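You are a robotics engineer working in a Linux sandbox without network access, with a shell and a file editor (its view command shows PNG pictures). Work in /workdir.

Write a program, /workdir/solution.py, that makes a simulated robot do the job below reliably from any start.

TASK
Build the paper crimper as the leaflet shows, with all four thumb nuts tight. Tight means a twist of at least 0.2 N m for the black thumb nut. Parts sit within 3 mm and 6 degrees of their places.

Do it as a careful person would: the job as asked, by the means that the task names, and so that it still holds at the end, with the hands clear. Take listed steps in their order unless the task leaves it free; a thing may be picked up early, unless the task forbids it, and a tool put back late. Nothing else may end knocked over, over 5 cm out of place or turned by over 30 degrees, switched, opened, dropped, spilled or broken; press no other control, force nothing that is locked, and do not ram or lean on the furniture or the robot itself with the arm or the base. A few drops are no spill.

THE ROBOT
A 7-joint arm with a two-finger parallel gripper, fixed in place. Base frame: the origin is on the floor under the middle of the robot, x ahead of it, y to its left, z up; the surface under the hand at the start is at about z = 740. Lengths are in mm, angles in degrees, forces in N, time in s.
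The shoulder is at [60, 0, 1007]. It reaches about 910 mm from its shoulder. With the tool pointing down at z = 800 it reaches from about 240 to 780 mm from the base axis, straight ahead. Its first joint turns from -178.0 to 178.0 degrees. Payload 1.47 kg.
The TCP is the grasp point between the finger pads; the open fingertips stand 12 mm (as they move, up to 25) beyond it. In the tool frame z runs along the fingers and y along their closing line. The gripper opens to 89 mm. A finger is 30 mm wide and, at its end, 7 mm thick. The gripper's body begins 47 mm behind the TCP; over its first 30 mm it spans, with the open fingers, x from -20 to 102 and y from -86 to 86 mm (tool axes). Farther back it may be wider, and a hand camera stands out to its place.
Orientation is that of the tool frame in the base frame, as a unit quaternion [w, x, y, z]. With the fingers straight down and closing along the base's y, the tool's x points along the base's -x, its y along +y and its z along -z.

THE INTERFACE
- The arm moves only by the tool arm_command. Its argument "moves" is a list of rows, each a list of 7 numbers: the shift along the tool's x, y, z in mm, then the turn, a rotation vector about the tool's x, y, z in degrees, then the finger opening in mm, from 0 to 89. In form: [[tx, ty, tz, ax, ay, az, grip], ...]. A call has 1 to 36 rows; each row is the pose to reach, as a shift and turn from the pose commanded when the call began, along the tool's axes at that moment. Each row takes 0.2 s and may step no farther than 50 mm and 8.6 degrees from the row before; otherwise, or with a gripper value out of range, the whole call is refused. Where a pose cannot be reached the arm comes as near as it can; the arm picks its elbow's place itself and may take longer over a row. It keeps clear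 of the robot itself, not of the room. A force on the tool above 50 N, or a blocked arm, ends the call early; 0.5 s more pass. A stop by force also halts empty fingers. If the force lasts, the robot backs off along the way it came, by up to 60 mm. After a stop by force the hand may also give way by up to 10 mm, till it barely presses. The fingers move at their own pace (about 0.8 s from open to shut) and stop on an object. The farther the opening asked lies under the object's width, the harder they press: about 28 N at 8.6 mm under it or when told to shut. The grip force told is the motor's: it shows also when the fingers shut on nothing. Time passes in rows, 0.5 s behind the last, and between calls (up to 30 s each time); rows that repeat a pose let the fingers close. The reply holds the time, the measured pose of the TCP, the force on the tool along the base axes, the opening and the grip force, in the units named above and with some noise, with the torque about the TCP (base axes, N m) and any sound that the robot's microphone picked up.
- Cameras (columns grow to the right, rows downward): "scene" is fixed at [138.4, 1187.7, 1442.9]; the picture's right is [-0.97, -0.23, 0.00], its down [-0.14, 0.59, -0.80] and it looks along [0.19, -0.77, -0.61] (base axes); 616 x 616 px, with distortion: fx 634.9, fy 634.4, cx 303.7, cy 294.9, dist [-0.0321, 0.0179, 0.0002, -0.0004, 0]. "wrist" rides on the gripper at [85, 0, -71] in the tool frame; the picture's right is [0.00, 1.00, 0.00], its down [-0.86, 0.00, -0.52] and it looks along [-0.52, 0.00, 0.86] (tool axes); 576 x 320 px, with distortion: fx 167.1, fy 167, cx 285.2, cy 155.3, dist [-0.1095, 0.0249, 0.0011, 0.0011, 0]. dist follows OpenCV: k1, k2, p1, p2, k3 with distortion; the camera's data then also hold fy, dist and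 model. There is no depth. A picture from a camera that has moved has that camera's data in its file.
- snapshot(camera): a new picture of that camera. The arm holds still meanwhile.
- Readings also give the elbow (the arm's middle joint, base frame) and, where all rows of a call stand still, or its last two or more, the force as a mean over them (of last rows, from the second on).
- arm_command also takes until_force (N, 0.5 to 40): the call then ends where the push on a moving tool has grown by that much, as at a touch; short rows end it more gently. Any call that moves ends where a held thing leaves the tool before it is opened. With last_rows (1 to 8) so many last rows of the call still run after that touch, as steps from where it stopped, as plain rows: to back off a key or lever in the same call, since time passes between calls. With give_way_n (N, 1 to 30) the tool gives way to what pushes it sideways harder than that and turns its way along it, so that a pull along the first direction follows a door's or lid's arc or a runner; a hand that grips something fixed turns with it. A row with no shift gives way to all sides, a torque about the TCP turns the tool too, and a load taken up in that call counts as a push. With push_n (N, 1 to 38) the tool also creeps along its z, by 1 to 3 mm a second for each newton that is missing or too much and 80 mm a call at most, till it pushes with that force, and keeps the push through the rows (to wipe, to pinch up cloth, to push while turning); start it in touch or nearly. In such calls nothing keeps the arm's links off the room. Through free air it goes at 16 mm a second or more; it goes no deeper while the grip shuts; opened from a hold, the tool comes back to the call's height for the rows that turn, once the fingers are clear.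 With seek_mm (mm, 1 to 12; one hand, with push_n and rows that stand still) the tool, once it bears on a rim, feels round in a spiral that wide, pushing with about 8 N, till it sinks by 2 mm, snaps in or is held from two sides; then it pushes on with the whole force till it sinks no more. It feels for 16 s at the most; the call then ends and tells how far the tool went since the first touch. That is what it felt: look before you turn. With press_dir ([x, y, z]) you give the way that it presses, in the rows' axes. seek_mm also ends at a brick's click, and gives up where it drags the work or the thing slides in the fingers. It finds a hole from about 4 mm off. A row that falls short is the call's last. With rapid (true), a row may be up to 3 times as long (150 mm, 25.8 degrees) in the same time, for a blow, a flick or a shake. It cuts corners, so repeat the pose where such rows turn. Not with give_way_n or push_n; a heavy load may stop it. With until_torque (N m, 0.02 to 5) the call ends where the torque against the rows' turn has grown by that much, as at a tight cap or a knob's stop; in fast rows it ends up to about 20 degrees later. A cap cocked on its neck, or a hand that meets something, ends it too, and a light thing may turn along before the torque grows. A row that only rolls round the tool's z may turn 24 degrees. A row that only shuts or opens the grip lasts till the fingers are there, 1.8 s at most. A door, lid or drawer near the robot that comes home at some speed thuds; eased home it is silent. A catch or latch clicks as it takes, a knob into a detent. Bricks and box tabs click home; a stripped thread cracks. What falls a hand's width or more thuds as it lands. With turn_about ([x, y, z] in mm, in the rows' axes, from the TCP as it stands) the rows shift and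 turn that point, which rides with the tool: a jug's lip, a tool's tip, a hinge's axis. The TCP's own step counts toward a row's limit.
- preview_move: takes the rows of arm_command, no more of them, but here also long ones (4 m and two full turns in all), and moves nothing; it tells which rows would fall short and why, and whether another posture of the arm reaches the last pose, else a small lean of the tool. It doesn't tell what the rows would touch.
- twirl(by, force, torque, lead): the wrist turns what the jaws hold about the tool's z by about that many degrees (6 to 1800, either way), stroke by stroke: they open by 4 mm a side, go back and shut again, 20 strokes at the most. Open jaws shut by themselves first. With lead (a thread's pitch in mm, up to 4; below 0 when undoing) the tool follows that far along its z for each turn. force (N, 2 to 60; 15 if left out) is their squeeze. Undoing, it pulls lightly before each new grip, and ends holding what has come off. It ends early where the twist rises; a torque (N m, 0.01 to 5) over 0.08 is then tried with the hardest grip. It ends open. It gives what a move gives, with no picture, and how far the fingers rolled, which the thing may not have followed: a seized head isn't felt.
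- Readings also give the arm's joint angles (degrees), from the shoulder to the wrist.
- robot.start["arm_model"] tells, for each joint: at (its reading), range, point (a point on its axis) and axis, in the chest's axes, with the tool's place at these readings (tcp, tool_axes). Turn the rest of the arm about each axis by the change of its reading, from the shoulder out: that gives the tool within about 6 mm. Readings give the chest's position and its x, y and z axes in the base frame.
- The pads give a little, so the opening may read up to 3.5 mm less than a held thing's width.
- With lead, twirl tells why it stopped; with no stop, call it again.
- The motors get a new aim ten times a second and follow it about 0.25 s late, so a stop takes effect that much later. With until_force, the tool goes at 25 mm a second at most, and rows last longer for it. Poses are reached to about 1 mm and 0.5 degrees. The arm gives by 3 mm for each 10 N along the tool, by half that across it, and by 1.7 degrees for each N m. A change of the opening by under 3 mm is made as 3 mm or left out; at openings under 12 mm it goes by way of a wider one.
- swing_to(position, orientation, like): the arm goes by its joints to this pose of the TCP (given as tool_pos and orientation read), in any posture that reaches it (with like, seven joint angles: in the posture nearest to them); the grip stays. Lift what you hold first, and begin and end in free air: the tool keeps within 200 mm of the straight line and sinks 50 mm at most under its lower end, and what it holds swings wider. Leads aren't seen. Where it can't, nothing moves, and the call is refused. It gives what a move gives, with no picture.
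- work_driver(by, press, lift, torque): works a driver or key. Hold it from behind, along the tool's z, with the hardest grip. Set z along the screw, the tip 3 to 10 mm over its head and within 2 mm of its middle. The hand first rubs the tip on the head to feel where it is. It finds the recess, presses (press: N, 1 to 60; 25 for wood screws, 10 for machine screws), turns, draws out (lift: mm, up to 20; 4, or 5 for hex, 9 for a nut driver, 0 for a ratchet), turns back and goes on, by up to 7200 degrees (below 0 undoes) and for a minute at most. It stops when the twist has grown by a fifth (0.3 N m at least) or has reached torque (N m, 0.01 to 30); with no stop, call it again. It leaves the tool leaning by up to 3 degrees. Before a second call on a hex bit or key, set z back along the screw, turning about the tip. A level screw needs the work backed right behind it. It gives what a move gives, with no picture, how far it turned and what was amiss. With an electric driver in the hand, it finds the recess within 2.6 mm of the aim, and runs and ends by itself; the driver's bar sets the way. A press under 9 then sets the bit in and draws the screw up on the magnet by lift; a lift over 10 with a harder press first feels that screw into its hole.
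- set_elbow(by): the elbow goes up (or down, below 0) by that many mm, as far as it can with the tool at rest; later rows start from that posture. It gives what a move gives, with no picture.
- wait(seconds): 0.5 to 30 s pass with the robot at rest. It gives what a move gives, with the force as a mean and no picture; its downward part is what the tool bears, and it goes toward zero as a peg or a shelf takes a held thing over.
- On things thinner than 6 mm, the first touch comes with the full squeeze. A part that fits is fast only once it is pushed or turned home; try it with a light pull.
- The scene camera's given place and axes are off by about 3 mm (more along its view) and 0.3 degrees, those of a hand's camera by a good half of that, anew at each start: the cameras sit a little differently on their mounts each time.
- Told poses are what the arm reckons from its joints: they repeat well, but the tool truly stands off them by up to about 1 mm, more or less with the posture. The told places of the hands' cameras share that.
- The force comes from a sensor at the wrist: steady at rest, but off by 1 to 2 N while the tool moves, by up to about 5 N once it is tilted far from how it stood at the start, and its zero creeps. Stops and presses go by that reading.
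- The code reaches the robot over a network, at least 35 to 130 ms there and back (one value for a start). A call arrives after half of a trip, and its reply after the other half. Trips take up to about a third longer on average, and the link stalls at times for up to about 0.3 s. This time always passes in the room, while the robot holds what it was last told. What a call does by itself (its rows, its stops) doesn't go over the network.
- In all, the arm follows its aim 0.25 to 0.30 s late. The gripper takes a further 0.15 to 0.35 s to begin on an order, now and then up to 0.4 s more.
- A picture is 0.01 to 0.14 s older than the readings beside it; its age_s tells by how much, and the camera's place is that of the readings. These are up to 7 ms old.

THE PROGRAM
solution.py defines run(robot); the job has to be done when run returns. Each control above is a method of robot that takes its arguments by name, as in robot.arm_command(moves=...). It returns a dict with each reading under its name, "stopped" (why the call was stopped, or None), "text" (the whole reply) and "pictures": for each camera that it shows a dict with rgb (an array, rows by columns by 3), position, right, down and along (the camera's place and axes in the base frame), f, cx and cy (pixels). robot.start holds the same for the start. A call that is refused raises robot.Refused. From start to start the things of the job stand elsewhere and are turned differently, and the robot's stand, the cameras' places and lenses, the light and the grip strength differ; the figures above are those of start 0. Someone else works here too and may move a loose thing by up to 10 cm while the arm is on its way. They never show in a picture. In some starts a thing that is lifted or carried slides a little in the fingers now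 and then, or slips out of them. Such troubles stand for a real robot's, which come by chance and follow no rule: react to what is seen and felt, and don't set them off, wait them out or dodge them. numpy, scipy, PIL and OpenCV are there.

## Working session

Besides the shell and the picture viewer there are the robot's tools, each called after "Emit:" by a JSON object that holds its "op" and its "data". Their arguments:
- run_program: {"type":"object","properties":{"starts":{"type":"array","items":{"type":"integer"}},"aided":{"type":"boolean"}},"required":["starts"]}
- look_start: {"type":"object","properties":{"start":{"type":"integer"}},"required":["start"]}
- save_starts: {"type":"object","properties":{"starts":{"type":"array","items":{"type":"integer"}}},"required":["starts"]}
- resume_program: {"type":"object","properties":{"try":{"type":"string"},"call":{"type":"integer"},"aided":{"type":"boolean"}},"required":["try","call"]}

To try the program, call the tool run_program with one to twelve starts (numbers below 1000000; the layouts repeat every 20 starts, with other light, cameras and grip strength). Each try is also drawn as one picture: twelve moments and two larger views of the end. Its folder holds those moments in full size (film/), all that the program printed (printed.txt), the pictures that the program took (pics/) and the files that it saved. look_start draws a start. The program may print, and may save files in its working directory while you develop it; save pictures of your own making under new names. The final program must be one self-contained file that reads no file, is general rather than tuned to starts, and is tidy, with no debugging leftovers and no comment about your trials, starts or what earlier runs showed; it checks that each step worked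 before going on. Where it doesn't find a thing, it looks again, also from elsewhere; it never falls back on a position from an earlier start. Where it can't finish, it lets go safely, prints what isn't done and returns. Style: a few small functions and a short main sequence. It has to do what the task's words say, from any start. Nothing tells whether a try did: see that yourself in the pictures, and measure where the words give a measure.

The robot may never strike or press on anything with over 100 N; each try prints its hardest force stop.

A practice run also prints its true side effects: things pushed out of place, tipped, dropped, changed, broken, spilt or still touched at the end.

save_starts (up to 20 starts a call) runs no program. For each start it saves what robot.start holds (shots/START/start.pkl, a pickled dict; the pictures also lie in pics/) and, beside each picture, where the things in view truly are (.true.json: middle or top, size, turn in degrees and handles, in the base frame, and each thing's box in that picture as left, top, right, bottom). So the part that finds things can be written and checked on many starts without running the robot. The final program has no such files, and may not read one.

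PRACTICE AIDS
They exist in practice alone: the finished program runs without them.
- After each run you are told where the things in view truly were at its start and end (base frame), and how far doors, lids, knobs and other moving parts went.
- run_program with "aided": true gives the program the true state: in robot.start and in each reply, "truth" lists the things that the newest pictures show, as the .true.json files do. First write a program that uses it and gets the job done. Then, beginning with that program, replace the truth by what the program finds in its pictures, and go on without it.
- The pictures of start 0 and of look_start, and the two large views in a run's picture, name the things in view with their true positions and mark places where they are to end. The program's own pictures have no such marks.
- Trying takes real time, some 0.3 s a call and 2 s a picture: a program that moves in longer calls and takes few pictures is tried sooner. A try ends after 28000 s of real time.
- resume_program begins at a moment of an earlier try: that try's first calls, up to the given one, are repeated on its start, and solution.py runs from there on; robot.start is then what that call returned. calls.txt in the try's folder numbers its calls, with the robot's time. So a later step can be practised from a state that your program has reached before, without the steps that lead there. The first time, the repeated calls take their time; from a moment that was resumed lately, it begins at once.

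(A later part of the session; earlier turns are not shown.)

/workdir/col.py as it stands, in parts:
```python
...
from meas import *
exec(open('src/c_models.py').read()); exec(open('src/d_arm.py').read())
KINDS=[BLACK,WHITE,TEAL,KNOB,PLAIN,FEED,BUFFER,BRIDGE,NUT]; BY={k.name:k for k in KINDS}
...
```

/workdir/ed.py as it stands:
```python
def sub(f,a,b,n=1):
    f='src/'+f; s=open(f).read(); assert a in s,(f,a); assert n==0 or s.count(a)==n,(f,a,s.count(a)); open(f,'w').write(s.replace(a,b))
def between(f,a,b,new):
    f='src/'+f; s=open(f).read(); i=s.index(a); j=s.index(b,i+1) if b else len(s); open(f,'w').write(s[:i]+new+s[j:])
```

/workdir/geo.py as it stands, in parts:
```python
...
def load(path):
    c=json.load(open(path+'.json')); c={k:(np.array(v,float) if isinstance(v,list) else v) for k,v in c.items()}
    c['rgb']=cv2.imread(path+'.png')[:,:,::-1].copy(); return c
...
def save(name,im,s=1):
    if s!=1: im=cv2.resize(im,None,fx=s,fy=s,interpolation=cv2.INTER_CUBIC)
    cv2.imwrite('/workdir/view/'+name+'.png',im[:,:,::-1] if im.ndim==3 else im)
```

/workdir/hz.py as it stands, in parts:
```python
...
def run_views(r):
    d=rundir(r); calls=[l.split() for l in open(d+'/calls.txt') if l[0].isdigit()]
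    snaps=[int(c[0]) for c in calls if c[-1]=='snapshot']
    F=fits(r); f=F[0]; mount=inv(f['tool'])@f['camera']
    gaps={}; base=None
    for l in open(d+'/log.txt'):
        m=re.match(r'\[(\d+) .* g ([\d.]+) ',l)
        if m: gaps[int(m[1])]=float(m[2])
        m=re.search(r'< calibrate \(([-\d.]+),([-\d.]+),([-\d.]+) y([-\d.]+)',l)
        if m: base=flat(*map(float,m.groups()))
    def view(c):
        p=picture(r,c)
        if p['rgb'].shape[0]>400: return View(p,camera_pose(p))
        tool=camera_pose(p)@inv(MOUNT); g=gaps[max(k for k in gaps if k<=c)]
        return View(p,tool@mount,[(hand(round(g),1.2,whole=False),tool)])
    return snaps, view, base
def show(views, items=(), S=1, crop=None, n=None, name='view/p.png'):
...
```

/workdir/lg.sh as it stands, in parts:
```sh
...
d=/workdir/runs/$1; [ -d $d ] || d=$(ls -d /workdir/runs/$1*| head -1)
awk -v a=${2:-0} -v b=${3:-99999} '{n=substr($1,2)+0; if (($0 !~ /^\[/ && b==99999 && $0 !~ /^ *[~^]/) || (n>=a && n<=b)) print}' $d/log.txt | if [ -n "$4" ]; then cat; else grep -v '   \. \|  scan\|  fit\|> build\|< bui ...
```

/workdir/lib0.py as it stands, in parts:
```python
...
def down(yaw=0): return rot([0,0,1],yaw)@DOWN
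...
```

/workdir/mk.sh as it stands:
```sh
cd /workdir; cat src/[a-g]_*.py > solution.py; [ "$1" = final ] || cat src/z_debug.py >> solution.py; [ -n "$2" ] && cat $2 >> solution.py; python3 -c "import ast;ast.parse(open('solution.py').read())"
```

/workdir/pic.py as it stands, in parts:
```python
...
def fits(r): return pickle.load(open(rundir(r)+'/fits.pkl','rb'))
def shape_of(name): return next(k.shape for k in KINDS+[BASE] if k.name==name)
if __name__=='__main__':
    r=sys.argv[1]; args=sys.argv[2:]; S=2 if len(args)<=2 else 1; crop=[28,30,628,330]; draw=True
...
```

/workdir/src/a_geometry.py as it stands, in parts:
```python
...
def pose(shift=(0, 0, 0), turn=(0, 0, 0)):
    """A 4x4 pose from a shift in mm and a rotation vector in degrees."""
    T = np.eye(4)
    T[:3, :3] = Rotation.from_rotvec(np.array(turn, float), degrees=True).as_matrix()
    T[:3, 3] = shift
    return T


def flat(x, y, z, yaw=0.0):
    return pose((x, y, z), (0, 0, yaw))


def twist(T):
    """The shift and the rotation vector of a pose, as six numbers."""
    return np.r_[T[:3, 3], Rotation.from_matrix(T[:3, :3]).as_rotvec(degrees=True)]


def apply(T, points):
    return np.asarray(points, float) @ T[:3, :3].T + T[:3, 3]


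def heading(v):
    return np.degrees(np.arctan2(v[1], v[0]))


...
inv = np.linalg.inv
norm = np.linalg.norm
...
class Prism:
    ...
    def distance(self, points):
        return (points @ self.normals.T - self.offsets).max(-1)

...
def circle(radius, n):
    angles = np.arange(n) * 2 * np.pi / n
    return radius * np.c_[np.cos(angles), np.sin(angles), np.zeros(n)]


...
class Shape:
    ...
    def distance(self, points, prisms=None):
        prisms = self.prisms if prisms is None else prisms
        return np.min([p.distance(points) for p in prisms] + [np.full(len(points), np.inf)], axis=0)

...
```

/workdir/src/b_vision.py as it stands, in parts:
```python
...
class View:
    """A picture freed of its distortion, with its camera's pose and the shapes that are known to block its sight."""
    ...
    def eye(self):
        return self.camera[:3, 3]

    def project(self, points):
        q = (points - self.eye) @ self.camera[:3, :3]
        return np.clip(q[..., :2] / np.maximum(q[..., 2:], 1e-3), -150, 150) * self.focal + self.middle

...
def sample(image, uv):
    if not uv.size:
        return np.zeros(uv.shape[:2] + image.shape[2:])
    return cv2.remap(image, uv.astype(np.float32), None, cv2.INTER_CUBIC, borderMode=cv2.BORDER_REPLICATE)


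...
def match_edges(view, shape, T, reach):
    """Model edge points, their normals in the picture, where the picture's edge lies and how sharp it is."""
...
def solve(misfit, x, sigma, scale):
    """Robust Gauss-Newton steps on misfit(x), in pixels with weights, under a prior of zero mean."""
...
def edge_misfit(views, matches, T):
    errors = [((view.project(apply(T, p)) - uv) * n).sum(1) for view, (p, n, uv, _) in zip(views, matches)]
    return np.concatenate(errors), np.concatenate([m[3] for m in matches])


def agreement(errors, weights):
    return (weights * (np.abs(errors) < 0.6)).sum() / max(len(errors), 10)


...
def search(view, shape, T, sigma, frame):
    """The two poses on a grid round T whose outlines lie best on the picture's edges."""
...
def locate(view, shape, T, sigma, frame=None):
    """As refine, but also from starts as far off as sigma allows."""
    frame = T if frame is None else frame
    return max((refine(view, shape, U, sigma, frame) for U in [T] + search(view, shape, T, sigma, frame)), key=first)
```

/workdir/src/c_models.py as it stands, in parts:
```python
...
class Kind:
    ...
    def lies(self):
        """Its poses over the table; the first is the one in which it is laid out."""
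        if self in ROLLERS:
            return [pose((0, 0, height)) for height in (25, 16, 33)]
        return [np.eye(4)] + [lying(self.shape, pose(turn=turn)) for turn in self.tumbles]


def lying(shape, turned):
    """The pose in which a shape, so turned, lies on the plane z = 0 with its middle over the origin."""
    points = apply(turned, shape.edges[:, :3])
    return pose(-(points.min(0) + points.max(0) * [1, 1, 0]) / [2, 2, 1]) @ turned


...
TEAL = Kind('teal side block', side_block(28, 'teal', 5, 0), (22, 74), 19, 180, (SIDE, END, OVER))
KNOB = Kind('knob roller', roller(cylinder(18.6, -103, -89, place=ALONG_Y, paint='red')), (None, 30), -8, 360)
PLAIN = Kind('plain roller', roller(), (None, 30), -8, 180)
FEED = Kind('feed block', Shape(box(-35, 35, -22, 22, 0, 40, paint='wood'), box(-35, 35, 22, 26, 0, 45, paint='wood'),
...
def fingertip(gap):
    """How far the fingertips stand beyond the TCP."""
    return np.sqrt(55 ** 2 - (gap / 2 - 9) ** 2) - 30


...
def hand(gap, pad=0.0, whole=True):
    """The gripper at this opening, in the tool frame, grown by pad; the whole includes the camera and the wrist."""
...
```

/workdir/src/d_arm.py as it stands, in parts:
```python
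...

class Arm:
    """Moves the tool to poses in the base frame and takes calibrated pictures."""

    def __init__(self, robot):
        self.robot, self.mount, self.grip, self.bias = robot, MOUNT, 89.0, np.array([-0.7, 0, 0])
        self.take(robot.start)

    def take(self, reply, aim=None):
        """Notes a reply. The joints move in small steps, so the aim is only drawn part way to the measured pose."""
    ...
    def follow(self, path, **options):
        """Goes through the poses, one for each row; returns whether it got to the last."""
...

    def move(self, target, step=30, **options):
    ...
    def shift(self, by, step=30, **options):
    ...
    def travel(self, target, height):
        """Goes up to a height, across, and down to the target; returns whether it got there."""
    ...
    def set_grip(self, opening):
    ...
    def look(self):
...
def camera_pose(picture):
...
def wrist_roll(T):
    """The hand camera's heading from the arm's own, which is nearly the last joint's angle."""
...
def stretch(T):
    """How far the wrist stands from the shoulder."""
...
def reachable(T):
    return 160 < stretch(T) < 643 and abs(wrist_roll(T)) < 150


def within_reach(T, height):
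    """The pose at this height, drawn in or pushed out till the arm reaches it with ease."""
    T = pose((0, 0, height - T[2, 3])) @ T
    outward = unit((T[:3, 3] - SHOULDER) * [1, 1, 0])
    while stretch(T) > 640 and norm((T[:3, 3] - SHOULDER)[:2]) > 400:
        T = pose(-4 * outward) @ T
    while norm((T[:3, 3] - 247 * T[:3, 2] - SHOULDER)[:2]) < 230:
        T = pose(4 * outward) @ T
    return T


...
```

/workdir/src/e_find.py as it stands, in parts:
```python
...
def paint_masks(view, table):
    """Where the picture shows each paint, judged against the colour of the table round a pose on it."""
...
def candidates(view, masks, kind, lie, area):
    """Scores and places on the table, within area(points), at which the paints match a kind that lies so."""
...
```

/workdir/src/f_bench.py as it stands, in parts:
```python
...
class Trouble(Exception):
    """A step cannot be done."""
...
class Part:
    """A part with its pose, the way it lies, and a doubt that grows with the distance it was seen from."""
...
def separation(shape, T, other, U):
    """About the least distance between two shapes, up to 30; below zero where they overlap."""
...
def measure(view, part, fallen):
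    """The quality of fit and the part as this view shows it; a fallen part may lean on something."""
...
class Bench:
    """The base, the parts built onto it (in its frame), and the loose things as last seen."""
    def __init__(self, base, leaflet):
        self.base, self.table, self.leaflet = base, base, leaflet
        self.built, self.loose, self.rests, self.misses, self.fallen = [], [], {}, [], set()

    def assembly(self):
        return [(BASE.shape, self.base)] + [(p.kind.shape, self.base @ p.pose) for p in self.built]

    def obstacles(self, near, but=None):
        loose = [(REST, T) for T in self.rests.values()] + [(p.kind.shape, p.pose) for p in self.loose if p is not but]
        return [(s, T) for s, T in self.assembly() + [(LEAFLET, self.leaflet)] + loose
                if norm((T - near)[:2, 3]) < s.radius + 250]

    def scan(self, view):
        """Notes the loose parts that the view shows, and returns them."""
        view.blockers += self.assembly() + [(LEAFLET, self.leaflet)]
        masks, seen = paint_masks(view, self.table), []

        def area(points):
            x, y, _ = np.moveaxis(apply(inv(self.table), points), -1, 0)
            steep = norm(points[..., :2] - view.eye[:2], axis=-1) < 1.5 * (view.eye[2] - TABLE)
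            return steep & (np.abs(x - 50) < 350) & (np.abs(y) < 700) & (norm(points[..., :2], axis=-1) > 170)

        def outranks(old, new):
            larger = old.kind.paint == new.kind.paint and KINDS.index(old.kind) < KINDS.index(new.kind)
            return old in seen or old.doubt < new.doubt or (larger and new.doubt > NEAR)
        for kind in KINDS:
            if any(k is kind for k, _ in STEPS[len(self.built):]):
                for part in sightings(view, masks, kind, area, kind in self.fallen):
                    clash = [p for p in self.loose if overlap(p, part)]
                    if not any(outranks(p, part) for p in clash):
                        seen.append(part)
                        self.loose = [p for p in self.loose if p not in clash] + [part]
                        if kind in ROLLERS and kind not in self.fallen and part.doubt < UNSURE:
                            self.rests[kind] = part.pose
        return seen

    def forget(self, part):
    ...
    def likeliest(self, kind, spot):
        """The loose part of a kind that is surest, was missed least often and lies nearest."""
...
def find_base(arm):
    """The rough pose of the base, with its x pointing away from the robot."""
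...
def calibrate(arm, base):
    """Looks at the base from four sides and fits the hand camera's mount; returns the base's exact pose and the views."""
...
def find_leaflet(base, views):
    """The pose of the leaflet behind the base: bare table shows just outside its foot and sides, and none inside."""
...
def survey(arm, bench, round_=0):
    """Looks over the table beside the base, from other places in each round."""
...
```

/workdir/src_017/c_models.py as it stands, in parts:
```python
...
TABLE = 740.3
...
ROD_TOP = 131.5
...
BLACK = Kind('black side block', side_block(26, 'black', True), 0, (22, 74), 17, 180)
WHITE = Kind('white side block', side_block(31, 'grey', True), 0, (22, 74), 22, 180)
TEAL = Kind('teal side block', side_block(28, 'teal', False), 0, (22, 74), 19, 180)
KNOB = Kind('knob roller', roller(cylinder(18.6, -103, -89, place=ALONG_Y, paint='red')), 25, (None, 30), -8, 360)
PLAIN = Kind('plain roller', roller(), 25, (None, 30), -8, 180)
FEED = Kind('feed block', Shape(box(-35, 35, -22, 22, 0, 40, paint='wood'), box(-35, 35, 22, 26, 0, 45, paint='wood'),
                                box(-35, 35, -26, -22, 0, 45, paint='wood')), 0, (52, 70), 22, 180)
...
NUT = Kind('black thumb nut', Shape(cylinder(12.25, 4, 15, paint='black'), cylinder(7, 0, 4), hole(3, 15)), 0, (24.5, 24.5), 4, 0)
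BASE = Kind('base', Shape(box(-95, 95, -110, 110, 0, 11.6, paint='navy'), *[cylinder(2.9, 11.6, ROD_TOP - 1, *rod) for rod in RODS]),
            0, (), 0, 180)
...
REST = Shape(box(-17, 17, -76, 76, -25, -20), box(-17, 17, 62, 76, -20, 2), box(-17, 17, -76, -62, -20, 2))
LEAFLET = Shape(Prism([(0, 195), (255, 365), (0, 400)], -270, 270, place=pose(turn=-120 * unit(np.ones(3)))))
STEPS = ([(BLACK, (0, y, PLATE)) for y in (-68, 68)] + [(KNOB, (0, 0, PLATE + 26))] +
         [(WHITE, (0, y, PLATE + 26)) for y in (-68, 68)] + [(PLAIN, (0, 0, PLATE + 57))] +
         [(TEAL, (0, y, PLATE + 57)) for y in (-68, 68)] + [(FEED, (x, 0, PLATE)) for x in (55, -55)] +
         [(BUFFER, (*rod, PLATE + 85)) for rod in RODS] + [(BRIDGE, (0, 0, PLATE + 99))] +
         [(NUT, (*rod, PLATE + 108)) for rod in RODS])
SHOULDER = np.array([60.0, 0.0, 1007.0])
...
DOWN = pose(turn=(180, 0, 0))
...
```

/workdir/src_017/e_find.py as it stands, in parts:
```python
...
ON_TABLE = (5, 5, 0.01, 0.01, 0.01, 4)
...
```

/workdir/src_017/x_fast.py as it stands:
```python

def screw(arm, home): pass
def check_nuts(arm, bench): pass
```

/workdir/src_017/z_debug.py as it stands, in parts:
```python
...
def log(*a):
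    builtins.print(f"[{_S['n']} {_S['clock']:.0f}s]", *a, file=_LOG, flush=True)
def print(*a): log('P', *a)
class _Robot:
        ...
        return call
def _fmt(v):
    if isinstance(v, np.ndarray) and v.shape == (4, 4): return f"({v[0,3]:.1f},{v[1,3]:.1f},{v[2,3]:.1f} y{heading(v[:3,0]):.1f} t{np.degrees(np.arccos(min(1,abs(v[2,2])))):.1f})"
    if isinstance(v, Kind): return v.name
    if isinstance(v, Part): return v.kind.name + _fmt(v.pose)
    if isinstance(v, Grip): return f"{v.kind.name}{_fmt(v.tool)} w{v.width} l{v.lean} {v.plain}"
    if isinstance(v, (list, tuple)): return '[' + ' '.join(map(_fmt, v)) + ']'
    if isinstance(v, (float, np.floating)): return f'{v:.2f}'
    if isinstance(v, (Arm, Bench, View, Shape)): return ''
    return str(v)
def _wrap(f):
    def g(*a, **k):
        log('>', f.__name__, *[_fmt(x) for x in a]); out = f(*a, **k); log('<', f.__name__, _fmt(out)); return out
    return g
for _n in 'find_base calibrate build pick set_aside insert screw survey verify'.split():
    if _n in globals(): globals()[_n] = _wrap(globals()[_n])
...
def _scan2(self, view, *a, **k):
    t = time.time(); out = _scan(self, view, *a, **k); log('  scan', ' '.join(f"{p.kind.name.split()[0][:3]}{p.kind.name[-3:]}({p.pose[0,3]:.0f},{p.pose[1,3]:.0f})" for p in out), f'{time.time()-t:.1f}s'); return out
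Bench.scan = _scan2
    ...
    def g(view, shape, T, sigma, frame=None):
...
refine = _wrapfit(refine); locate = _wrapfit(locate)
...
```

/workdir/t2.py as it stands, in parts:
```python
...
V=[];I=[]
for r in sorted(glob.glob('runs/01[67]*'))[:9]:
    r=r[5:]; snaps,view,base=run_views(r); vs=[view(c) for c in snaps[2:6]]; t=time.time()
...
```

```bash
cd /workdir && cat > src/g_job.py <<'E'
# ---------------------------------------------------------------- picking up

OVER_RODS = TABLE + ROD_TOP + 15
HELD_FAST = (1.5, 0.4, 0.15, 0.2, 2, 0.3)
HELD_LOOSELY = (7, 0.4, 5, 0.2, 10, 0.3)
BUILD, TURN, MOVE = range(3)
NUT_ROLL = -70


@dataclass
class Grip:
    """The tool's pose in a part's frame, what the grip is good for, and how the part lies if it is put down."""
    kind: Kind
    tool: np.ndarray
    width: float
    lean: float
    use: int
    lie: np.ndarray


def height_of(kind, lie):
    return apply(lie, kind.shape.edges[:, :3])[:, 2].max()


def roller_grips(kind):
    width = kind.widths[1]
    for tip, side, lean in itertools.product((kind.tip, kind.tip / 2), (90, 270), (0, 18, -18, 36, -36)):
        tool = flat(0, 0, 0, side) @ pose(turn=(lean, 0, 0)) @ pose((0, 0, fingertip(width) + tip)) @ DOWN
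        yield Grip(kind, tool, width, abs(lean) + tip, BUILD, kind.lies[1])


def grips(kind, lie):
    """The grips on a part that lies so. The slanted last one turns a fallen part by a quarter as it is put down."""
    upright, middle = lie[2, 2] > 0.5, height_of(kind, lie) / 2
    tip = kind.tip if upright else max(3, middle - 6)
    low = max(3, tip - 10)
    for side in range(0, 360, 90 if kind.period else 15):
        width, closing = kind.widths[side // 90 % 2], (lie @ flat(0, 0, 0, side))[:3, 1]
        if width is None or abs(closing[2]) > 0.1:
            continue
        across = flat(0, 0, 0, heading(closing) - 90)

        def tool(x, z, lean, corner):
            return inv(lie) @ across @ pose((x, 0, z), (0, -lean, 0)) @ pose((corner, 0, fingertip(width))) @ DOWN
        plain = upright and width == min(filter(None, kind.widths))
        yield Grip(kind, tool(0, tip, 0, 0), width, 0, BUILD if plain else MOVE, lie)
        for lean in (10, -10, 20, -20, 30, 40, 50):
            corner = min(lean / 2, 15)
            z = low + (15 - abs(corner)) * np.sin(np.radians(abs(lean)))
            yield Grip(kind, tool(0, z, lean, corner), width, abs(lean), MOVE, lie)
        turned = lying(kind.shape, across @ pose(turn=END) @ inv(across) @ lie)
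        if turned[2, 2] > lie[2, 2] + 0.5 and height_of(kind, turned) < 60:
            yield Grip(kind, tool(2.4 - 0.7 * (middle - low), low, 55, 15), width, 55, TURN, turned)


def facing(T, grip):
    """Of the poses in which the held part looks the same as in T, the one that is easiest on the arm."""
    def effort(U):
        roll = wrist_roll(U @ grip.tool) - (NUT_ROLL if grip.kind is NUT else 0)
        return stretch(pose((0, 0, 100)) @ U @ grip.tool) > REACH, abs(roll)
    return min((T @ flat(0, 0, 0, yaw) for yaw in np.arange(0, 360, grip.kind.period or 15)), key=effort)


def clearance(gap, tool, obstacles):
    return min((separation(hand(round(gap)), tool, *obstacle) for obstacle in obstacles), default=30)


def choose_grip(bench, part):
    """The most useful grip that the arm reaches with room for the fingers."""
    options = []
    for grip in roller_grips(part.kind) if part.kind in ROLLERS else grips(part.kind, part.lie):
        tool = part.pose @ grip.tool
        lowest = apply(tool, hand(round(grip.width + 12)).edges[:, :3])[:, 2].min()
        if lowest > TABLE + 0.5 and reachable(tool) and reachable(pose((0, 0, 35)) @ tool):
            if part.kind in ROLLERS and not reachable(pose((0, 0, 100)) @ facing(bench.base @ bench.seat, grip) @ grip.tool):
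                grip.use = MOVE
            options.append(grip)
    options.sort(key=lambda g: (g.use, g.lean + g.width / 5, abs(wrist_roll(part.pose @ g.tool))))
    near = bench.obstacles(part.pose, but=part)
    for needed, grip in itertools.product((3, 0), options):
        if clearance(grip.width + 12, part.pose @ grip.tool, near) > needed:
            return grip
    return None


def approach(arm, bench, part):
    """Brings the open fingers over the part; returns the part as seen from there and its grip, or None."""
    tool = None
    for _ in range(4):
        grip = choose_grip(bench, part)
        bench.forget(part)
        if grip is None:
            return None
        if tool is not None and arm.grip == grip.width + 12 and norm(twist(inv(tool) @ part.pose @ grip.tool)[3:]) < 20:
            return part, grip
        arm.grip, tool = grip.width + 12, part.pose @ grip.tool
        hover = within_reach(tool, tool[2, 3] + 45 + part.kind.shape.radius)
        arm.travel(hover, OVER_RODS + 30 if norm((hover - arm.pose)[:2, 3]) > 10 else 0)
        view = arm.look()
        again = [p for p in bench.scan(view) if p.kind is part.kind and norm((p.pose - part.pose)[:2, 3]) < 35]
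        quality, part = (1, again[0]) if again else measure(view, part, part.kind in bench.fallen)
        if quality < 0.55:
            return None
    return None


def pick(arm, bench, part):
    """Takes the part and lifts it; returns its grip as measured, or None."""
    found = approach(arm, bench, part)
    if not found:
        return None
    part, grip = found
    arm.move(pose((0, 0, 30)) @ part.pose @ grip.tool, 12)
    quality, part = measure(arm.look(), part, part.kind in bench.fallen)
    tool = part.pose @ grip.tool
    if quality > 0.5 and arm.move(pose((0, 0, 24)) @ tool, 4) and arm.move(tool, 4, until_force=6):
        arm.set_grip(grip.width - 10)
        if abs(arm.gap - grip.width) < 3:
            offset = twist(inv(tool) @ arm.pose)
            grip.tool = grip.tool @ pose(offset[:3] * [1, 0, 1], offset[3:] * [0, 1, 0])
            has_slid(arm.look(), arm, grip)
            arm.shift((0, 0, 35), 8)
            return grip
        arm.set_grip(grip.width + 12)
    look_round(arm, bench)
    return None


def look_round(arm, bench):
    """Lifts the empty hand and looks at what lies under it."""
    arm.shift((0, 0, 30), 10)
    arm.move(within_reach(arm.aim, TABLE + 200), 20)
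    arm.set_grip(89)
    bench.scan(arm.look())


def holding(arm, grip):
    return arm.gap > grip.width - 5 and arm.reply['grip_force'] > 8


def has_slid(view, arm, grip):
    """Measures anew how the part sits in the fingers; returns whether that has changed."""
    shape, before, pads = grip.kind.shape, arm.pose @ inv(grip.tool), arm.pose @ pose((0, 0, 20))
    quality, T = refine(view, shape, before, HELD_FAST, pads)
    other, U = locate(view, shape, before, HELD_LOOSELY, pads)

    def pixels(A):
        return norm(view.project(apply(A, shape.edges[:, :3])) - view.project(apply(before, shape.edges[:, :3])), axis=1).mean()
    if other > quality + 0.1 and pixels(U) > 2:
        T = U
    grip.tool = inv(T) @ arm.pose
    view.blockers.append((shape, T))
    return pixels(T) > 2


# ---------------------------------------------------------------- putting down

BESIDE = [*circle(0.8, 4)[[0, 2, 1, 3]], *circle(1.4, 8)[[0, 4, 1, 5, 3, 7, 2, 6]], *circle(0.6, 3), *circle(2.2, 8)]


def carry(arm, grip, target):
    """Carries the held part over the rods till the tool is at the target; returns whether it got there with it."""
    hanging = arm.pose[2, 3] - apply(arm.pose @ inv(grip.tool), grip.kind.shape.edges[:, :3])[:, 2].min()
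    return holding(arm, grip) and arm.travel(target, OVER_RODS + 15 + hanging) and holding(arm, grip)


def release(arm, grip, rise):
    arm.set_grip(grip.width + 9)
    arm.shift((0, 0, rise), 12)


def free_spot(bench, grip, tool):
    """The held part as it can be put down: in its rest, or where there is room to take it with a better grip."""
    if grip.kind in bench.rests and grip.kind not in bench.fallen and grip.use == BUILD:
        return Part(grip.kind, facing(bench.rests[grip.kind], grip), grip.kind.lies[0])
    room = np.min([shape.distance(apply(inv(T), bench.spots + (0, 0, 5))) for shape, T in bench.obstacles()], axis=0)
    merit = np.minimum(room, 90) + 200 * bench.bare - 0.05 * norm(bench.spots - tool[:3, 3], axis=1)
    for wanted, spot in itertools.product((TURN, MOVE), bench.spots[np.argsort(-merit)[:30]]):
        near = bench.obstacles(pose(spot))
        parts = [Part(grip.kind, flat(*spot, yaw) @ grip.lie, grip.lie) for yaw in range(0, 360, 30)]
        for part in sorted(parts, key=lambda p: abs(wrist_roll(p.pose @ grip.tool) - wrist_roll(tool))):
            there = part.pose @ grip.tool
            if (reachable(there) and reachable(pose((0, 0, 60)) @ there) and clearance(grip.width + 9, there, near) > 8 and
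                    all(separation(grip.kind.shape, part.pose, *obstacle) > 20 for obstacle in near)):
                later = choose_grip(bench, part)
                if later and later.use <= wanted:
                    return part
    raise Trouble(f'there is no room to set down the {grip.kind.name}')


def set_aside(arm, bench, grip):
    """Puts the held part down to take it anew; returns whether it was held till then."""
    part = free_spot(bench, grip, arm.pose)
    if not carry(arm, grip, pose((0, 0, 28)) @ part.pose @ grip.tool):
        if holding(arm, grip):
            raise Trouble(f'the way with the {grip.kind.name} is blocked')
        return False
    has_slid(arm.look(), arm, grip)
    arm.move(pose((0, 0, 15)) @ part.pose @ grip.tool, 4)
    arm.move(pose((0, 0, -6)) @ part.pose @ grip.tool, 1.5, until_force=4)
    release(arm, grip, 50)
    bench.loose.append(part)
    if part.lie[2, 3] != grip.kind.lies[0][2, 3] and grip.kind in ROLLERS:
        bench.fallen.add(grip.kind)
    return True


def base_has_moved(view, bench):
    """Looks whether the base still stands in its place, and notes the new one if not."""
    def fit(T, *sigmas):
        for sigma in sigmas:
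            quality, T = locate(view, BASE.shape, T, sigma)
        return quality, T
    view.blockers += bench.assembly()[1:]
    quality, T = fit(bench.base, (2, 2, 0.01, 0.01, 0.01, 0.5))
    if quality < 0.45:
        quality, T = fit(bench.base, (45, 45, 0.01, 0.01, 0.01, 12), ON_TABLE)
    moved = quality > 0.4 and norm(apply(T, circle(70, 8)) - apply(bench.base, circle(70, 8)), axis=1).max() > 1.8
    if moved:
        bench.base = T
    return moved


def lower(arm, grip, levels, goal):
    """Lowers the tool through the levels till it is under the goal; where the part catches, it tries beside that spot."""
    caught_at, start = np.inf, arm.aim
    while norm((arm.aim - start)[:2, 3]) < 4.5:
        arm.follow([pose((0, 0, z - arm.aim[2, 3])) @ arm.aim for z in levels if z < arm.aim[2, 3]], until_force=4)
        if arm.pose[2, 3] < goal or not holding(arm, grip):
            return holding(arm, grip)
        if arm.pose[2, 3] < caught_at - 2.5:
            caught_at, above, offsets = arm.pose[2, 3], pose((0, 0, 2.5)) @ arm.aim, list(BESIDE)
        if not offsets:
            break
        arm.follow([above, above @ pose(offsets.pop(0))])
    return False


def insert(arm, bench, grip):
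    """Lowers the held part over its rods, pins or bearings; returns whether it is then seen in its seat."""
    kind, top = grip.kind, ROD_TOP - bench.seat[2, 3]
    entry, clear = {FEED: (9, 100), KNOB: (7, top + 22), PLAIN: (7, top + 22)}.get(kind, (top, top + 12))
    seat = inv(bench.base) @ facing(bench.base @ bench.seat, grip)

    def tool(height):
        return pose((0, 0, height)) @ bench.base @ seat @ grip.tool @ pose(arm.bias)
    for _ in range(3):
        if not carry(arm, grip, tool(clear)):
            return False
        view = arm.look()
        if has_slid(view, arm, grip):
            return False
        if not base_has_moved(view, bench):
            break
    arm.move(tool(clear - 6), 3)
    home = tool(0)[2, 3]
    stop = max(0, TABLE + ROD_TOP - 44 - home) if kind in (BLACK, WHITE) else 0
    heights = np.r_[clear:entry + 6:-4, entry + 4:max(entry - 17, 4):-1.5, entry - 17:stop + 4:-4, stop + 4:(stop or -2.5) - 0.1:-1]
    if lower(arm, grip, home + heights, home + (7 if kind is NUT else stop + 2)):
        arm.bias = np.clip(arm.bias + 0.4 * (inv(tool(0)) @ arm.aim)[:3, 3] * [1, 1, 0], -1.5, 1.5)
        if kind is NUT:
            screw(arm, home)
    elif holding(arm, grip):
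        arm.shift((0, 0, home + clear - arm.aim[2, 3]), 4, until_force=20)
        return False
    release(arm, grip, max(TABLE + ROD_TOP + 35 - arm.pose[2, 3], 25))
    return is_seated(arm, bench, Part(kind, seat))


def is_seated(arm, bench, part):
    """Whether the part is seen in its seat, from here or from farther back; if so, it is noted as built."""
    for _ in range(2):
        view = arm.look()
        view.blockers += bench.assembly()
        seat = bench.base @ part.pose
        quality, T = locate(view, part.kind.shape, seat, (0.55, 0.55, 3, 0.3, 0.3, 0.4))
        if quality > 0.4 and abs((T - seat)[2, 3]) < 5:
            bench.built.append(part)
            return True
        arm.move(arm.aim @ pose((-35, 0, -15)), 12)
        base_has_moved(arm.look(), bench)
    return False


# ---------------------------------------------------------------- the nuts

PITCH = 1.0
NUT_TORQUE = 0.35
TEST_TORQUE = 0.27


def screw(arm, home):
    """Turns the nut between the fingers down till it is tight; home is the tool's level then."""
    start = arm.aim
    for _ in range(8):
        arm.take(arm.robot.twirl(by=900, force=15, torque=NUT_TORQUE, lead=PITCH))
        arm.grip = 36
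        if arm.reply['stopped']:
            return
        start = pose((0, 0, max(home - start[2, 3], -PITCH * arm.reply['fingers rolled'] / 360))) @ start
        arm.move(start)
    raise Trouble('a thumb nut did not get tight')


def holds_twist(arm):
    """Whether the nut between the fingers stands a firm twist."""
    arm.set_grip(14)
    arm.follow([arm.aim @ flat(0, 0, 0, angle) for angle in np.arange(0.5, 15, 0.5)], until_torque=TEST_TORQUE)
    stopped = arm.reply['stopped']
    arm.set_grip(36)
    return stopped


def check_nuts(arm, bench):
    """Tries each nut once more, since the buffers give as its neighbours are done up."""
    grip = next(grips(NUT, np.eye(4)))
    for nut in (p for p in bench.built if p.kind is NUT):
        tool = facing(bench.base @ nut.pose, grip) @ grip.tool
        arm.travel(pose((0, 0, 25)) @ tool, 0)
        arm.move(tool, 4, until_force=6)
        if not holds_twist(arm):
            screw(arm, tool[2, 3])
        release(arm, grip, 30)


# ---------------------------------------------------------------- the job

def build(arm, bench, kind):
    """Fetches a part of this kind and builds it in."""
    for attempt in range(14):
        if attempt == 3:
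            bench.fallen.add(kind)
        part = bench.likeliest(kind, arm.pose[:3, 3])
        if part is None:
            survey(arm, bench, attempt + 1)
            continue
        grip = pick(arm, bench, part)
        if grip is None:
            bench.misses.append(part.pose[:2, 3])
        elif grip.use == BUILD and insert(arm, bench, grip):
            return
        elif not (holding(arm, grip) and set_aside(arm, bench, grip)):
            bench.fallen.add(kind)
            look_round(arm, bench)
    raise Trouble(f'a {kind.name} could not be built in')


def withdraw(arm):
    """Sets down whatever is still held and lifts the hand clear."""
    if arm.reply['grip_force'] > 8:
        arm.shift((0, 0, TABLE + 15 - arm.aim[2, 3]), 4, until_force=4)
        arm.set_grip(min(arm.gap + 9, 89))
    arm.shift((0, 0, max(TABLE + 240 - arm.aim[2, 3], 0)), 15)


def run(robot):
    arm = Arm(robot)
    to_do = [kind.name for kind, _ in STEPS] + ['last check of the nuts']
    try:
        base, views = calibrate(arm, find_base(arm))
        bench = Bench(base, find_leaflet(base, views))
        survey(arm, bench)
        for kind, _ in STEPS:
            build(arm, bench, kind)
            to_do.pop(0)
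        check_nuts(arm, bench)
        print('The crimper is built and its nuts are tight.')
    except (Trouble, robot.Refused) as trouble:
        print(f'Stopped: {trouble}. Not done: {", ".join(to_do)}.')
    withdraw(arm)
E
python3 - <<'E'
from ed import *
sub('f_bench.py','''        self.built, self.loose, self.rests, self.misses, self.fallen = [], [], {}, [], set()
''','''        self.built, self.loose, self.rests, self.misses, self.fallen = [], [], {}, [], set()
        spots = apply(base, np.mgrid[-150:101:25, -500:501:25, :1].reshape(3, -1).T)
        self.spots = spots[np.abs(norm((spots - SHOULDER)[:, :2], axis=1) - 520) < 140]
        self.bare = np.zeros(len(self.spots))

    @property
    def seat(self):
        """Where the next part belongs, in the base's frame."""
        return pose(STEPS[len(self.built)][1])
''')
between('f_bench.py','    def obstacles','    def scan','''    def obstacles(self, near=None, but=None):
        loose = [(REST, T) for T in self.rests.values()] + [(p.kind.shape, p.pose) for p in self.loose if p is not but]
        return [(shape, T) for shape, T in self.assembly() + [(LEAFLET, self.leaflet)] + loose
                if near is None or norm((T - near)[:2, 3]) < shape.radius + 260]

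''')
sub('f_bench.py','''        masks, seen = paint_masks(view, self.table), []
''','''        masks, seen = paint_masks(view, self.table), []
        patches = self.spots[:, None] + np.vstack([circle(20, 6), circle(45, 14)])
        self.bare = np.maximum(self.bare, sample(masks['table'], view.project(patches)).mean(1))
''')
sub('f_bench.py','"""Notes the loose parts that the view shows, and returns them."""','"""Notes the bare table and the loose parts that the view shows, and returns the parts."""')
sub('d_arm.py','160 < stretch(T) < 643','160 < stretch(T) < REACH')
sub('d_arm.py','while stretch(T) > 640','while stretch(T) > REACH - 3')
sub('d_arm.py','class Arm:','REACH = 643.0\n\n\nclass Arm:')
s=open('src/z_debug.py').read()
s=s.replace("for _n in 'find_base calibrate build pick set_aside insert screw survey verify'.split():","for _n in 'find_base calibrate find_leaflet build pick set_aside insert screw survey lower has_slid is_seated base_has_moved look_round holds_twist free_spot'.split():")
s=s.replace("return v.kind.name + _fmt(v.pose)","return v.kind.name + _fmt(v.pose) + _lie(v)").replace("{v.plain}","{'BUILD TURN MOVE'.split()[v.use]}")
s=s.replace("def _fmt(v):","def _lie(p): return '' if p.lie is None else (f'@{p.lie[2,3]:.0f}' * (p.lie[2,3] != 25) if p.kind in ROLLERS else 'OVER' if p.lie[2,2] < -.5 else 'SIDE' if abs(p.lie[2,1]) > .5 else 'END' if abs(p.lie[2,0]) > .5 else '')\ndef _fmt(v):\n    if isinstance(v, np.ndarray) and v.ndim == 1: return ''")
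s=s.replace("({p.pose[0,3]:.0f},{p.pose[1,3]:.0f})\" for p in out)","({p.pose[0,3]:.0f},{p.pose[1,3]:.0f}){_lie(p)}{'?'*(p.doubt>1000)}\" for p in out)")
s=s.replace("def print(*a): log('P', *a)","def print(*a): log('P', *a); builtins.print(*a)")
s=s.replace("log('<', f.__name__, _fmt(out)); return out","log('<', f.__name__, _fmt(out), a[0].bias[:2].round(1) if f.__name__ == 'insert' else ''); return out")
open('src/z_debug.py','w').write(s)
E
cat > sm.py <<'E'
"""sm.py RUN... : one-line-per-step summary"""
import sys, glob, re
for pat in sys.argv[1:]:
  for d in sorted(glob.glob(f'/workdir/runs/{pat}*')):
    out=[]; last=''; bias=''; fit=[]; low=None
    for l in open(d+'/log.txt'):
        m=re.match(r'\[(\d+) (\d+)s\] +(.*)',l)
        if not m:
            if 'Error' in l or 'Trouble:' in l: out.append('\n'+l.strip()[-150:])
            continue
        n,t,s=m.groups(); s=re.sub(r' +',' ',s).strip(); last=f'{n} calls {t}s'
        if s.startswith('fit '): fit=(fit+[re.sub(r'.*\) ','',s).replace('-0. ','0 ').replace(' 0. ',' 0 ')])[-2:]
        elif s.startswith('> build'): out.append(f"| {n}:{s.split()[2][:3]}{s.split()[-1][0]}")
        elif s.startswith('< pick None'): out.append(f'MISS@{n}')
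        elif s.startswith('< pick'):
            x=re.search(r' l(-?[\d.]+) (\w+)',s)
            if float(x[1])>0 or x[2]!='BUILD': out.append(f'{x[2]}{float(x[1]):.0f}@{n}')
        elif s.startswith('> pick') and re.search('SIDE|END|OVER|@',s): out.append(re.search(r'SIDE|END|OVER|@\d+',s)[0])
        elif s.startswith('> set_aside'): out.append('aside')
        elif s.startswith('> survey'): out.append('SURVEY')
        elif s.startswith('> look_round'): out.append('look')
        elif s.startswith('> lower'): low=int(n)
        elif s.startswith('< lower'):
            k=(int(n)-low-1)//2
            if k or 'True' not in s: out.append(f'c{k}'+('' if 'True' in s else f'FAIL@{n}'))
        elif s.startswith('< insert'): bias=s[s.index('['):]
        elif s.startswith('< has_slid True'): out.append(f'SLID@{n}'+str(fit))
        elif s.startswith('< has_slid') and max(float(f.split('q=')[1]) for f in fit)<0.5: out.append(f'lowq@{n}')
        elif s.startswith('< base_has_moved True'): out.append(f'BASE@{n}'+fit[-1])
        elif s.startswith('< is_seated') and ('False' in s or float(fit[-1].split('q=')[1])<0.55): out.append(f'SEAT@{n}'+s[11:]+fit[-1])
        elif s.startswith('< holds_twist'): out.append('holds' if 'None' not in s else 'LOOSE')
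        elif s.startswith('P '): out.append(f'<{n} {s[2:90]}>')
        elif s.startswith('. twirl'): out.append('tw'+re.search(r'rolled: (-?\d+)',s)[1])
        elif s.startswith('. '):
            x=s[s.index(' j [')+1:].split(']',1)[1].strip()
            if 'left the tool' in x: out.append(f'LEFT@{n}'+'thud'*('thud' in x))
            elif x and 'changed by as much' not in x and 'torque' not in x: out.append(f'!{n}:{x[:100]}!')
        elif s.startswith('mount'): last+=' real '+s.split()[-1]
    print(d.split('/')[-1], last, bias, ' '.join(out)); print()
E
bash mk.sh dbg src/x_fast.py
cat > t4.py <<'E'
from hz import *
# base detection on all 20 scene shots
for s in range(20):
    st=pickle.load(open(f'shots/{s}/start.pkl','rb')); p=st['pictures']['scene']; v=View(p,camera_pose(p))
    middle = v.eye + v.camera[:3, 2] * (TABLE - v.eye[2]) / v.camera[2, 2]
    c=candidates(v, paint_masks(v,pose(middle)), BASE, np.eye(4), lambda p: np.abs(norm(p[..., :2], axis=-1) - 550) < 350)
    print(s,[round(float(x[0]),2) for x in c],c[0][1][:2,3].round(),end='; ')
print()
for r,calls in (('017_start39',[211,215]),('017_start33',[94,130]),('017_start22',[22,28,191]),('017_start28',[155])):
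    snaps,view,base=run_views(r); b=Bench(base,find_leaflet(base,[view(c) for c in snaps[2:6]]))
    b.fallen={'017_start39':{TEAL},'017_start33':{KNOB}}.get(r,set())
    for c in calls:
        t=time.time(); b.loose=[]; out=b.scan(view(c))
        print(r,c,round(time.time()-t,1),[(p.kind.name[:7],p.pose[:3,3].round().tolist(),p.lie[2,2:].round().tolist(),round(p.doubt)) for p in out if p.kind in (TEAL,KNOB,PLAIN,WHITE)])
E
python3 t4.py
```

```text
0 [0.88] [421. 361.]; 1 [0.93] [ 527. -152.]; 2 [0.88] [480. 346.]; 3 [0.92] [481. 206.]; 4 [0.92] [487. 100.]; 5 [0.95] [582. 199.]; 6 [0.88] [484. 334.]; 7 [0.91] [404. 473.]; 8 [0.93] [529. 251.]; 9 [0.88] [529. 144.]; 10 [0.92] [528.  51.]; 11 [0.92] [580. 109.]; 12 [0.93] [413. 404.]; 13 [0.91] [588. 233.]; 14 [0.9] [559. 407.]; 15 [0.93] [478. 348.]; 16 [0.92] [570. 203.]; 17 [0.91] [429. 247.]; 18 [0.91] [530.  50.]; 19 [0.94] [ 586. -202.]; 
017_start39 211 1.3 [('teal si', [509.0, 148.0, 751.0], [0.0, 11.0], 313)]
017_start39 215 0.9 [('teal si', [508.0, 148.0, 751.0], [0.0, 11.0], 300)]
017_start33 94 4.1 [('knob ro', [811.0, 106.0, 765.0], [1.0, 25.0], 300), ('teal si', [721.0, 60.0, 740.0], [1.0, 0.0], 317)]
017_start33 130 2.5 [('knob ro', [809.0, 107.0, 768.0], [1.0, 25.0], 300), ('teal si', [721.0, 60.0, 740.0], [1.0, 0.0], 300)]
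017_start22 22 2.6 [('knob ro', [695.0, 201.0, 765.0], [1.0, 25.0], 1355), ('white s', [819.0, 316.0, 740.0], [1.0, 0.0], 443), ('teal si', [301.0, 286.0, 740.0], [1.0, 0.0], 598)]
017_start22 28 3.1 [('knob ro', [695.0, 201.0, 765.0], [1.0, 25.0], 352), ('plain r', [344.0, 558.0, 765.0], [1.0, 25.0], 503), ('white s', [818.0, 316.0, 740.0], [1.0, 0.0], 443), ('white s', [467.0, 151.0, 740.0], [1.0, 0.0], 366)]
017_start22 191 2.3 [('plain r', [344.0, 557.0, 765.0], [1.0, 25.0], 558), ('white s', [819.0, 316.0, 740.0], [1.0, 0.0], 429), ('white s', [379.0, 240.0, 740.0], [1.0, 0.0], 1415), ('teal si', [302.0, 286.0, 740.0], [1.0, 0.0], 471)]
017_start28 155 1.0 [('plain r', [586.0, 500.0, 765.0], [1.0, 25.0], 300), ('teal si', [351.0, 511.0, 740.0], [1.0, 0.0], 324)]
```

```bash
cd /workdir && cat > t5.py <<'E'
from hz import *
V=[];I=[]
for r,calls,K in (('017_start39',[211,215],TEAL),('017_start33',[130,138],KNOB)):
    snaps,view,base=run_views(r); b=Bench(base,find_leaflet(base,[view(c) for c in snaps[2:6]])); b.fallen={K}
    for c in calls:
        v=view(c); b.loose=[]; out=[p for p in b.scan(v) if p.kind is K]; V+=[v]; I+=[[(p.kind.shape,p.pose) for p in out]]
        p=out[0]; g=p.pose@inv(p.lie)
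        for lie in K.lies:
            for yaw in (0,180) if K is TEAL else (0,):
                G=g@flat(0,0,0,yaw)
                if K is KNOB: G=pose((G[:3,3]-v.eye)*(lie[2,3]-p.lie[2,3])/(G[2,3]-v.eye[2])*[1,1,0])@G
                q,pp=measure(v,Part(K,G@lie,lie),True); print(c,lie[2,2:].round(),yaw,round(q,2),twist(pp.pose).round(1))
show(V[:2],I[:2],S=5,crop=[268,130,388,230],name='view/a.png'); show(V[2:],I[2:],S=3,crop=[228,30,428,200],name='view/b.png')
Image.fromarray(np.vstack([np.array(Image.open(f'view/{n}.png')) for n in 'ab'])).save('view/p.png')
E
python3 t5.py
```

```text
211 [1. 0.] 0 0.45 [520.6 151.  740.3  -0.   -0.   91.2]
211 [1. 0.] 180 0.45 [520.6 151.  740.3   0.   -0.  -88.8]
211 [ 0. 11.] 0 0.95 [508.8 148.4 751.3  68.7  70.2  70.2]
211 [ 0. 11.] 180 1.0 [536.7 149.  751.3  69.9 -68.4 -68.4]
211 [ 0. 37.] 0 0.39 [524.2 132.5 777.3 -70.5  68.5  70.5]
211 [ 0. 37.] 180 0.55 [527.2 160.1 777.3  63.1  73.  -63.1]
211 [-1. 28.] 0 0.34 [ 520.7  151.   768.4 -125.9 -128.6   -0. ]
211 [-1. 28.] 180 0.36 [ 536.5  156.9  768.4 -136.6  117.2    0. ]
215 [1. 0.] 0 0.34 [519.1 149.1 740.3   0.   -0.   90.4]
215 [1. 0.] 180 0.3 [524.2 149.3 740.3   0.    0.  -89. ]
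215 [ 0. 11.] 0 0.9 [507.7 147.7 751.3  69.   69.7  69.7]
215 [ 0. 11.] 180 0.99 [535.7 148.  751.3  69.6 -68.9 -68.9]
215 [ 0. 37.] 0 0.35 [520.7 146.4 779.1 -69.5  70.6  72.1]
215 [ 0. 37.] 180 0.32 [521.1 173.4 777.3  67.4  70.5 -67.4]
215 [-1. 28.] 0 0.26 [ 524.2  148.   768.4 -126.2 -128.4   -0. ]
215 [-1. 28.] 180 0.26 [ 524.2  148.   768.4 -128.4  126.2    0. ]
130 [ 1. 25.] 0 0.84 [809.4 106.6 768.5  -0.4  -0.2  46.2]
130 [ 1. 16.] 0 0.66 [809.8 106.6 766.3  -1.9  -0.8  46. ]
130 [ 1. 33.] 0 0.67 [810.4 105.  771.4   2.    0.9  46.7]
138 [ 1. 25.] 0 0.68 [809.4 106.6 768.3  -0.5  -0.2  46.3]
138 [ 1. 16.] 0 0.5 [810.6 106.2 759.2  -2.6  -1.1  46.6]
138 [ 1. 33.] 0 0.68 [809.1 105.8 773.3   0.    0.   46.5]
```

View /workdir/view/p.png

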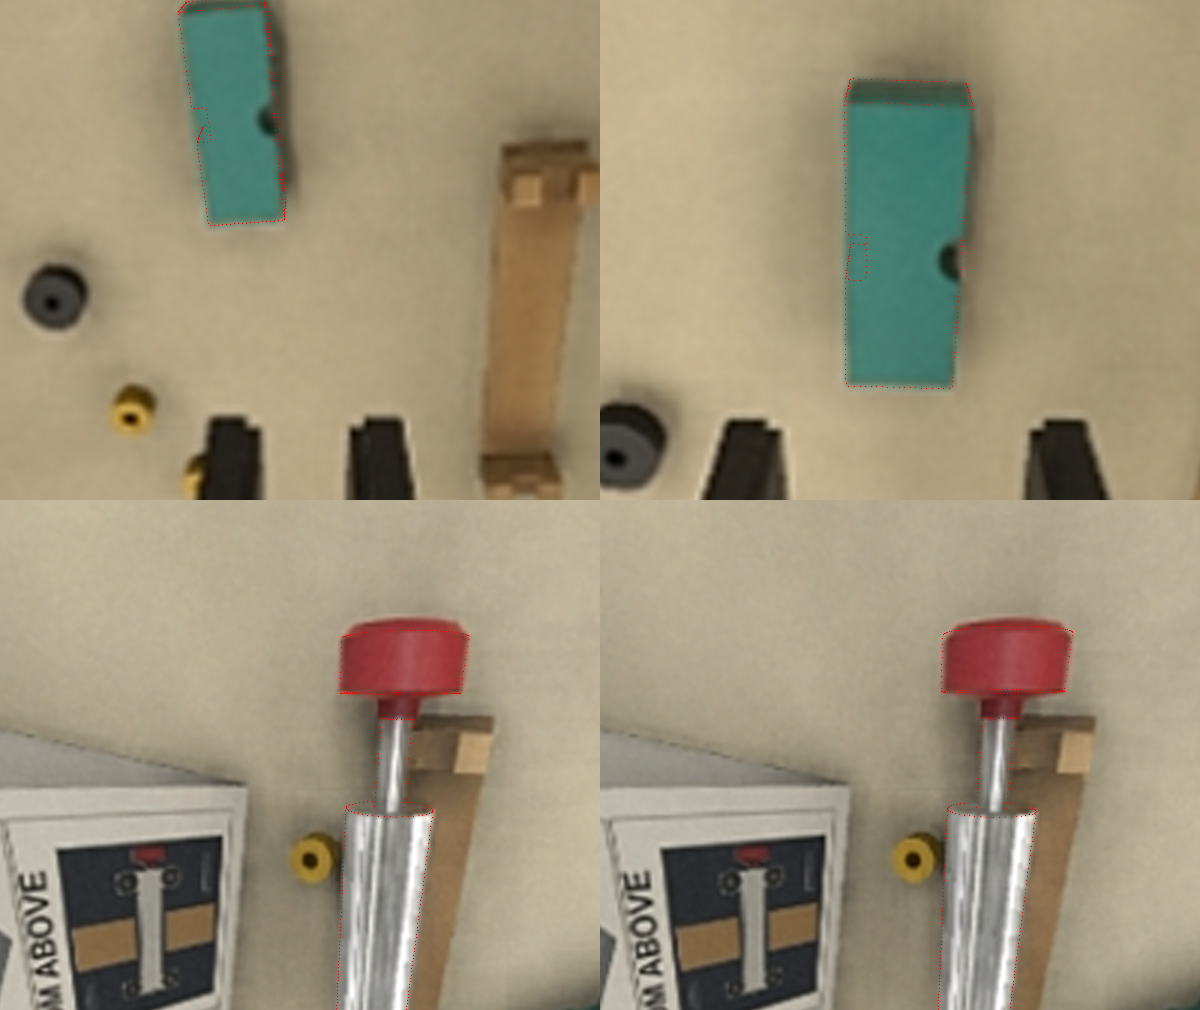

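```bash
cd /workdir && cat > t6.py <<'E'
from hz import *
D={'knob roller':[], 'plain roller':[]}
for r in sorted(glob.glob('runs/01[67]*')):
    r=r[5:]; snaps,view,base=run_views(r); F=fits(r)
    for name in D:
        held=[f['n'] for f in F if f['name']==name and f['frame'] is not None]
        if not held: continue
        i=snaps.index(held[0]); f=[f for f in F if f['n']==snaps[i-1] and f['name']==name][0]
        D[name].append((r,[view(c) for c in snaps[i-2:i+1]],f['T']))
pickle.dump([(n,[(r,T) for r,_,T in d]) for n,d in D.items()],open('/tmp/x.pkl','wb'))
def refine2(views, shape, T, sigma):
    x=np.zeros(6); moved=lambda x: T@pose(x[:3],x[3:])
    for reach in (3,2,1.5):
        m=[match_edges(v,shape,moved(x),reach) for v in views]; x=solve(lambda x: edge_misfit(views,m,moved(x)),x,sigma,reach/3)
    return agreement(*edge_misfit(views,m,moved(x))),moved(x)
if __name__=='__main__':
  for name,d in D.items():
    sh=shape_of(name)
    for r,vs,T in d:
        out=[]
        for views in ([vs[0]],[vs[1]],[vs[2]],vs[:2],vs):
            q,U=refine2(views,sh,T,(2,2,3,4,.01,2)); q,U=refine2(views,sh,U,(2,2,3,4,.01,2)); w=twist(inv(T)@U); out.append(f'{q:.2f} y{w[1]:+.1f} z{w[2]:+.1f} p{w[3]:+.1f}')
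        print(name[:4],r[-7:],' | '.join(out))
  a=D['knob roller'][1]; b=D['plain roller'][1]
  show([a[1][1],a[1][2],b[1][1],b[1][2]],[[(KNOB.shape,a[2])]]*2+[[(PLAIN.shape,b[2])]]*2,S=3,crop=[278,20,378,300])
E
python3 t6.py
```

```text
knob _start0 0.83 y-2.3 z-4.7 p-0.9 | 0.67 y-1.6 z-3.5 p-1.7 | 0.62 y+0.5 z+1.2 p+0.3 | 0.70 y-1.3 z-3.6 p-1.7 | 0.60 y-0.5 z-0.6 p-0.2
knob start16 0.81 y+0.4 z-1.0 p-0.2 | 0.71 y+0.8 z-1.1 p+0.6 | 0.59 y+0.4 z+0.1 p+0.2 | 0.78 y+0.8 z-1.3 p+0.6 | 0.65 y+0.5 z-0.4 p+0.4
knob _start4 0.86 y-1.4 z+0.1 p+1.7 | 0.73 y+0.8 z-1.2 p+0.7 | 0.64 y+0.5 z+0.3 p+0.3 | 0.73 y+0.7 z-1.7 p+0.2 | 0.66 y+0.5 z-0.4 p+0.3
knob start22 0.83 y-1.2 z+0.4 p+1.3 | 0.66 y+0.1 z-0.6 p+0.6 | 0.56 y+0.1 z+0.4 p+0.1 | 0.65 y+0.1 z-0.8 p+0.6 | 0.58 y+0.1 z-0.2 p+0.4
knob start27 0.72 y-0.2 z-1.4 p+1.8 | 0.63 y+0.1 z-0.4 p+0.8 | 0.55 y+0.1 z+0.4 p+0.3 | 0.67 y+0.1 z-0.5 p+0.7 | 0.62 y+0.2 z-0.3 p+0.8
knob start28 0.89 y-0.3 z-3.1 p-0.9 | 0.73 y-1.3 z-3.1 p-1.8 | 0.70 y+0.4 z+1.5 p+0.6 | 0.72 y-0.5 z-3.0 p-1.6 | 0.61 y+0.5 z+0.3 p+0.0
knob start33 0.77 y+0.2 z-1.8 p+0.6 | 0.76 y+0.7 z-1.0 p+0.5 | 0.65 y+0.5 z+0.4 p+0.1 | 0.74 y+0.6 z-1.0 p+0.5 | 0.67 y+0.4 z-0.2 p+0.3
knob start34 0.66 y-1.4 z-1.2 p+2.4 | 0.70 y+0.8 z-1.2 p+0.5 | 0.59 y+0.8 z+0.4 p+0.1 | 0.64 y+0.4 z-0.8 p+0.3 | 0.54 y-0.4 z+0.2 p-0.2
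knob start39 0.79 y-0.3 z-2.4 p+1.1 | 0.70 y+0.1 z-0.9 p+0.6 | 0.77 y-0.2 z+0.6 p-0.0 | 0.68 y+0.0 z-1.0 p+0.6 | 0.67 y-0.1 z+0.2 p+0.2
plai _start0 0.65 y-0.2 z-1.6 p-0.9 | 0.74 y+0.5 z+0.9 p+0.4 | 0.64 y-0.2 z+0.8 p+0.1 | 0.67 y+0.2 z+0.3 p+0.2 | 0.65 y+0.2 z+0.6 p+0.2
plai start16 0.84 y+0.1 z+0.1 p-0.2 | 0.77 y-0.1 z-0.3 p-0.5 | 0.75 y+0.1 z+0.5 p-0.2 | 0.79 y-0.1 z-0.4 p-0.6 | 0.75 y+0.1 z+0.3 p-0.2
plai _start4 0.72 y+0.0 z-0.9 p-0.7 | 0.72 y-0.1 z+0.1 p-0.2 | 0.55 y-0.2 z+0.4 p-0.3 | 0.66 y+0.3 z+0.6 p+0.2 | 0.61 y+0.2 z+0.5 p+0.1
plai start34 0.73 y-0.3 z-0.6 p-0.3 | 0.70 y-0.1 z-0.1 p-0.3 | 0.66 y+0.4 z+0.7 p-0.1 | 0.72 y-0.2 z-0.4 p-0.5 | 0.65 y-0.1 z-0.1 p-0.4
plai start39 0.77 y-0.2 z-4.3 p-2.7 | 0.70 y+0.0 z+0.1 p-0.0 | 0.66 y-0.5 z+0.3 p-0.1 | 0.65 y-0.0 z-0.1 p-0.1 | 0.59 y-0.0 z+0.3 p-0.1
```

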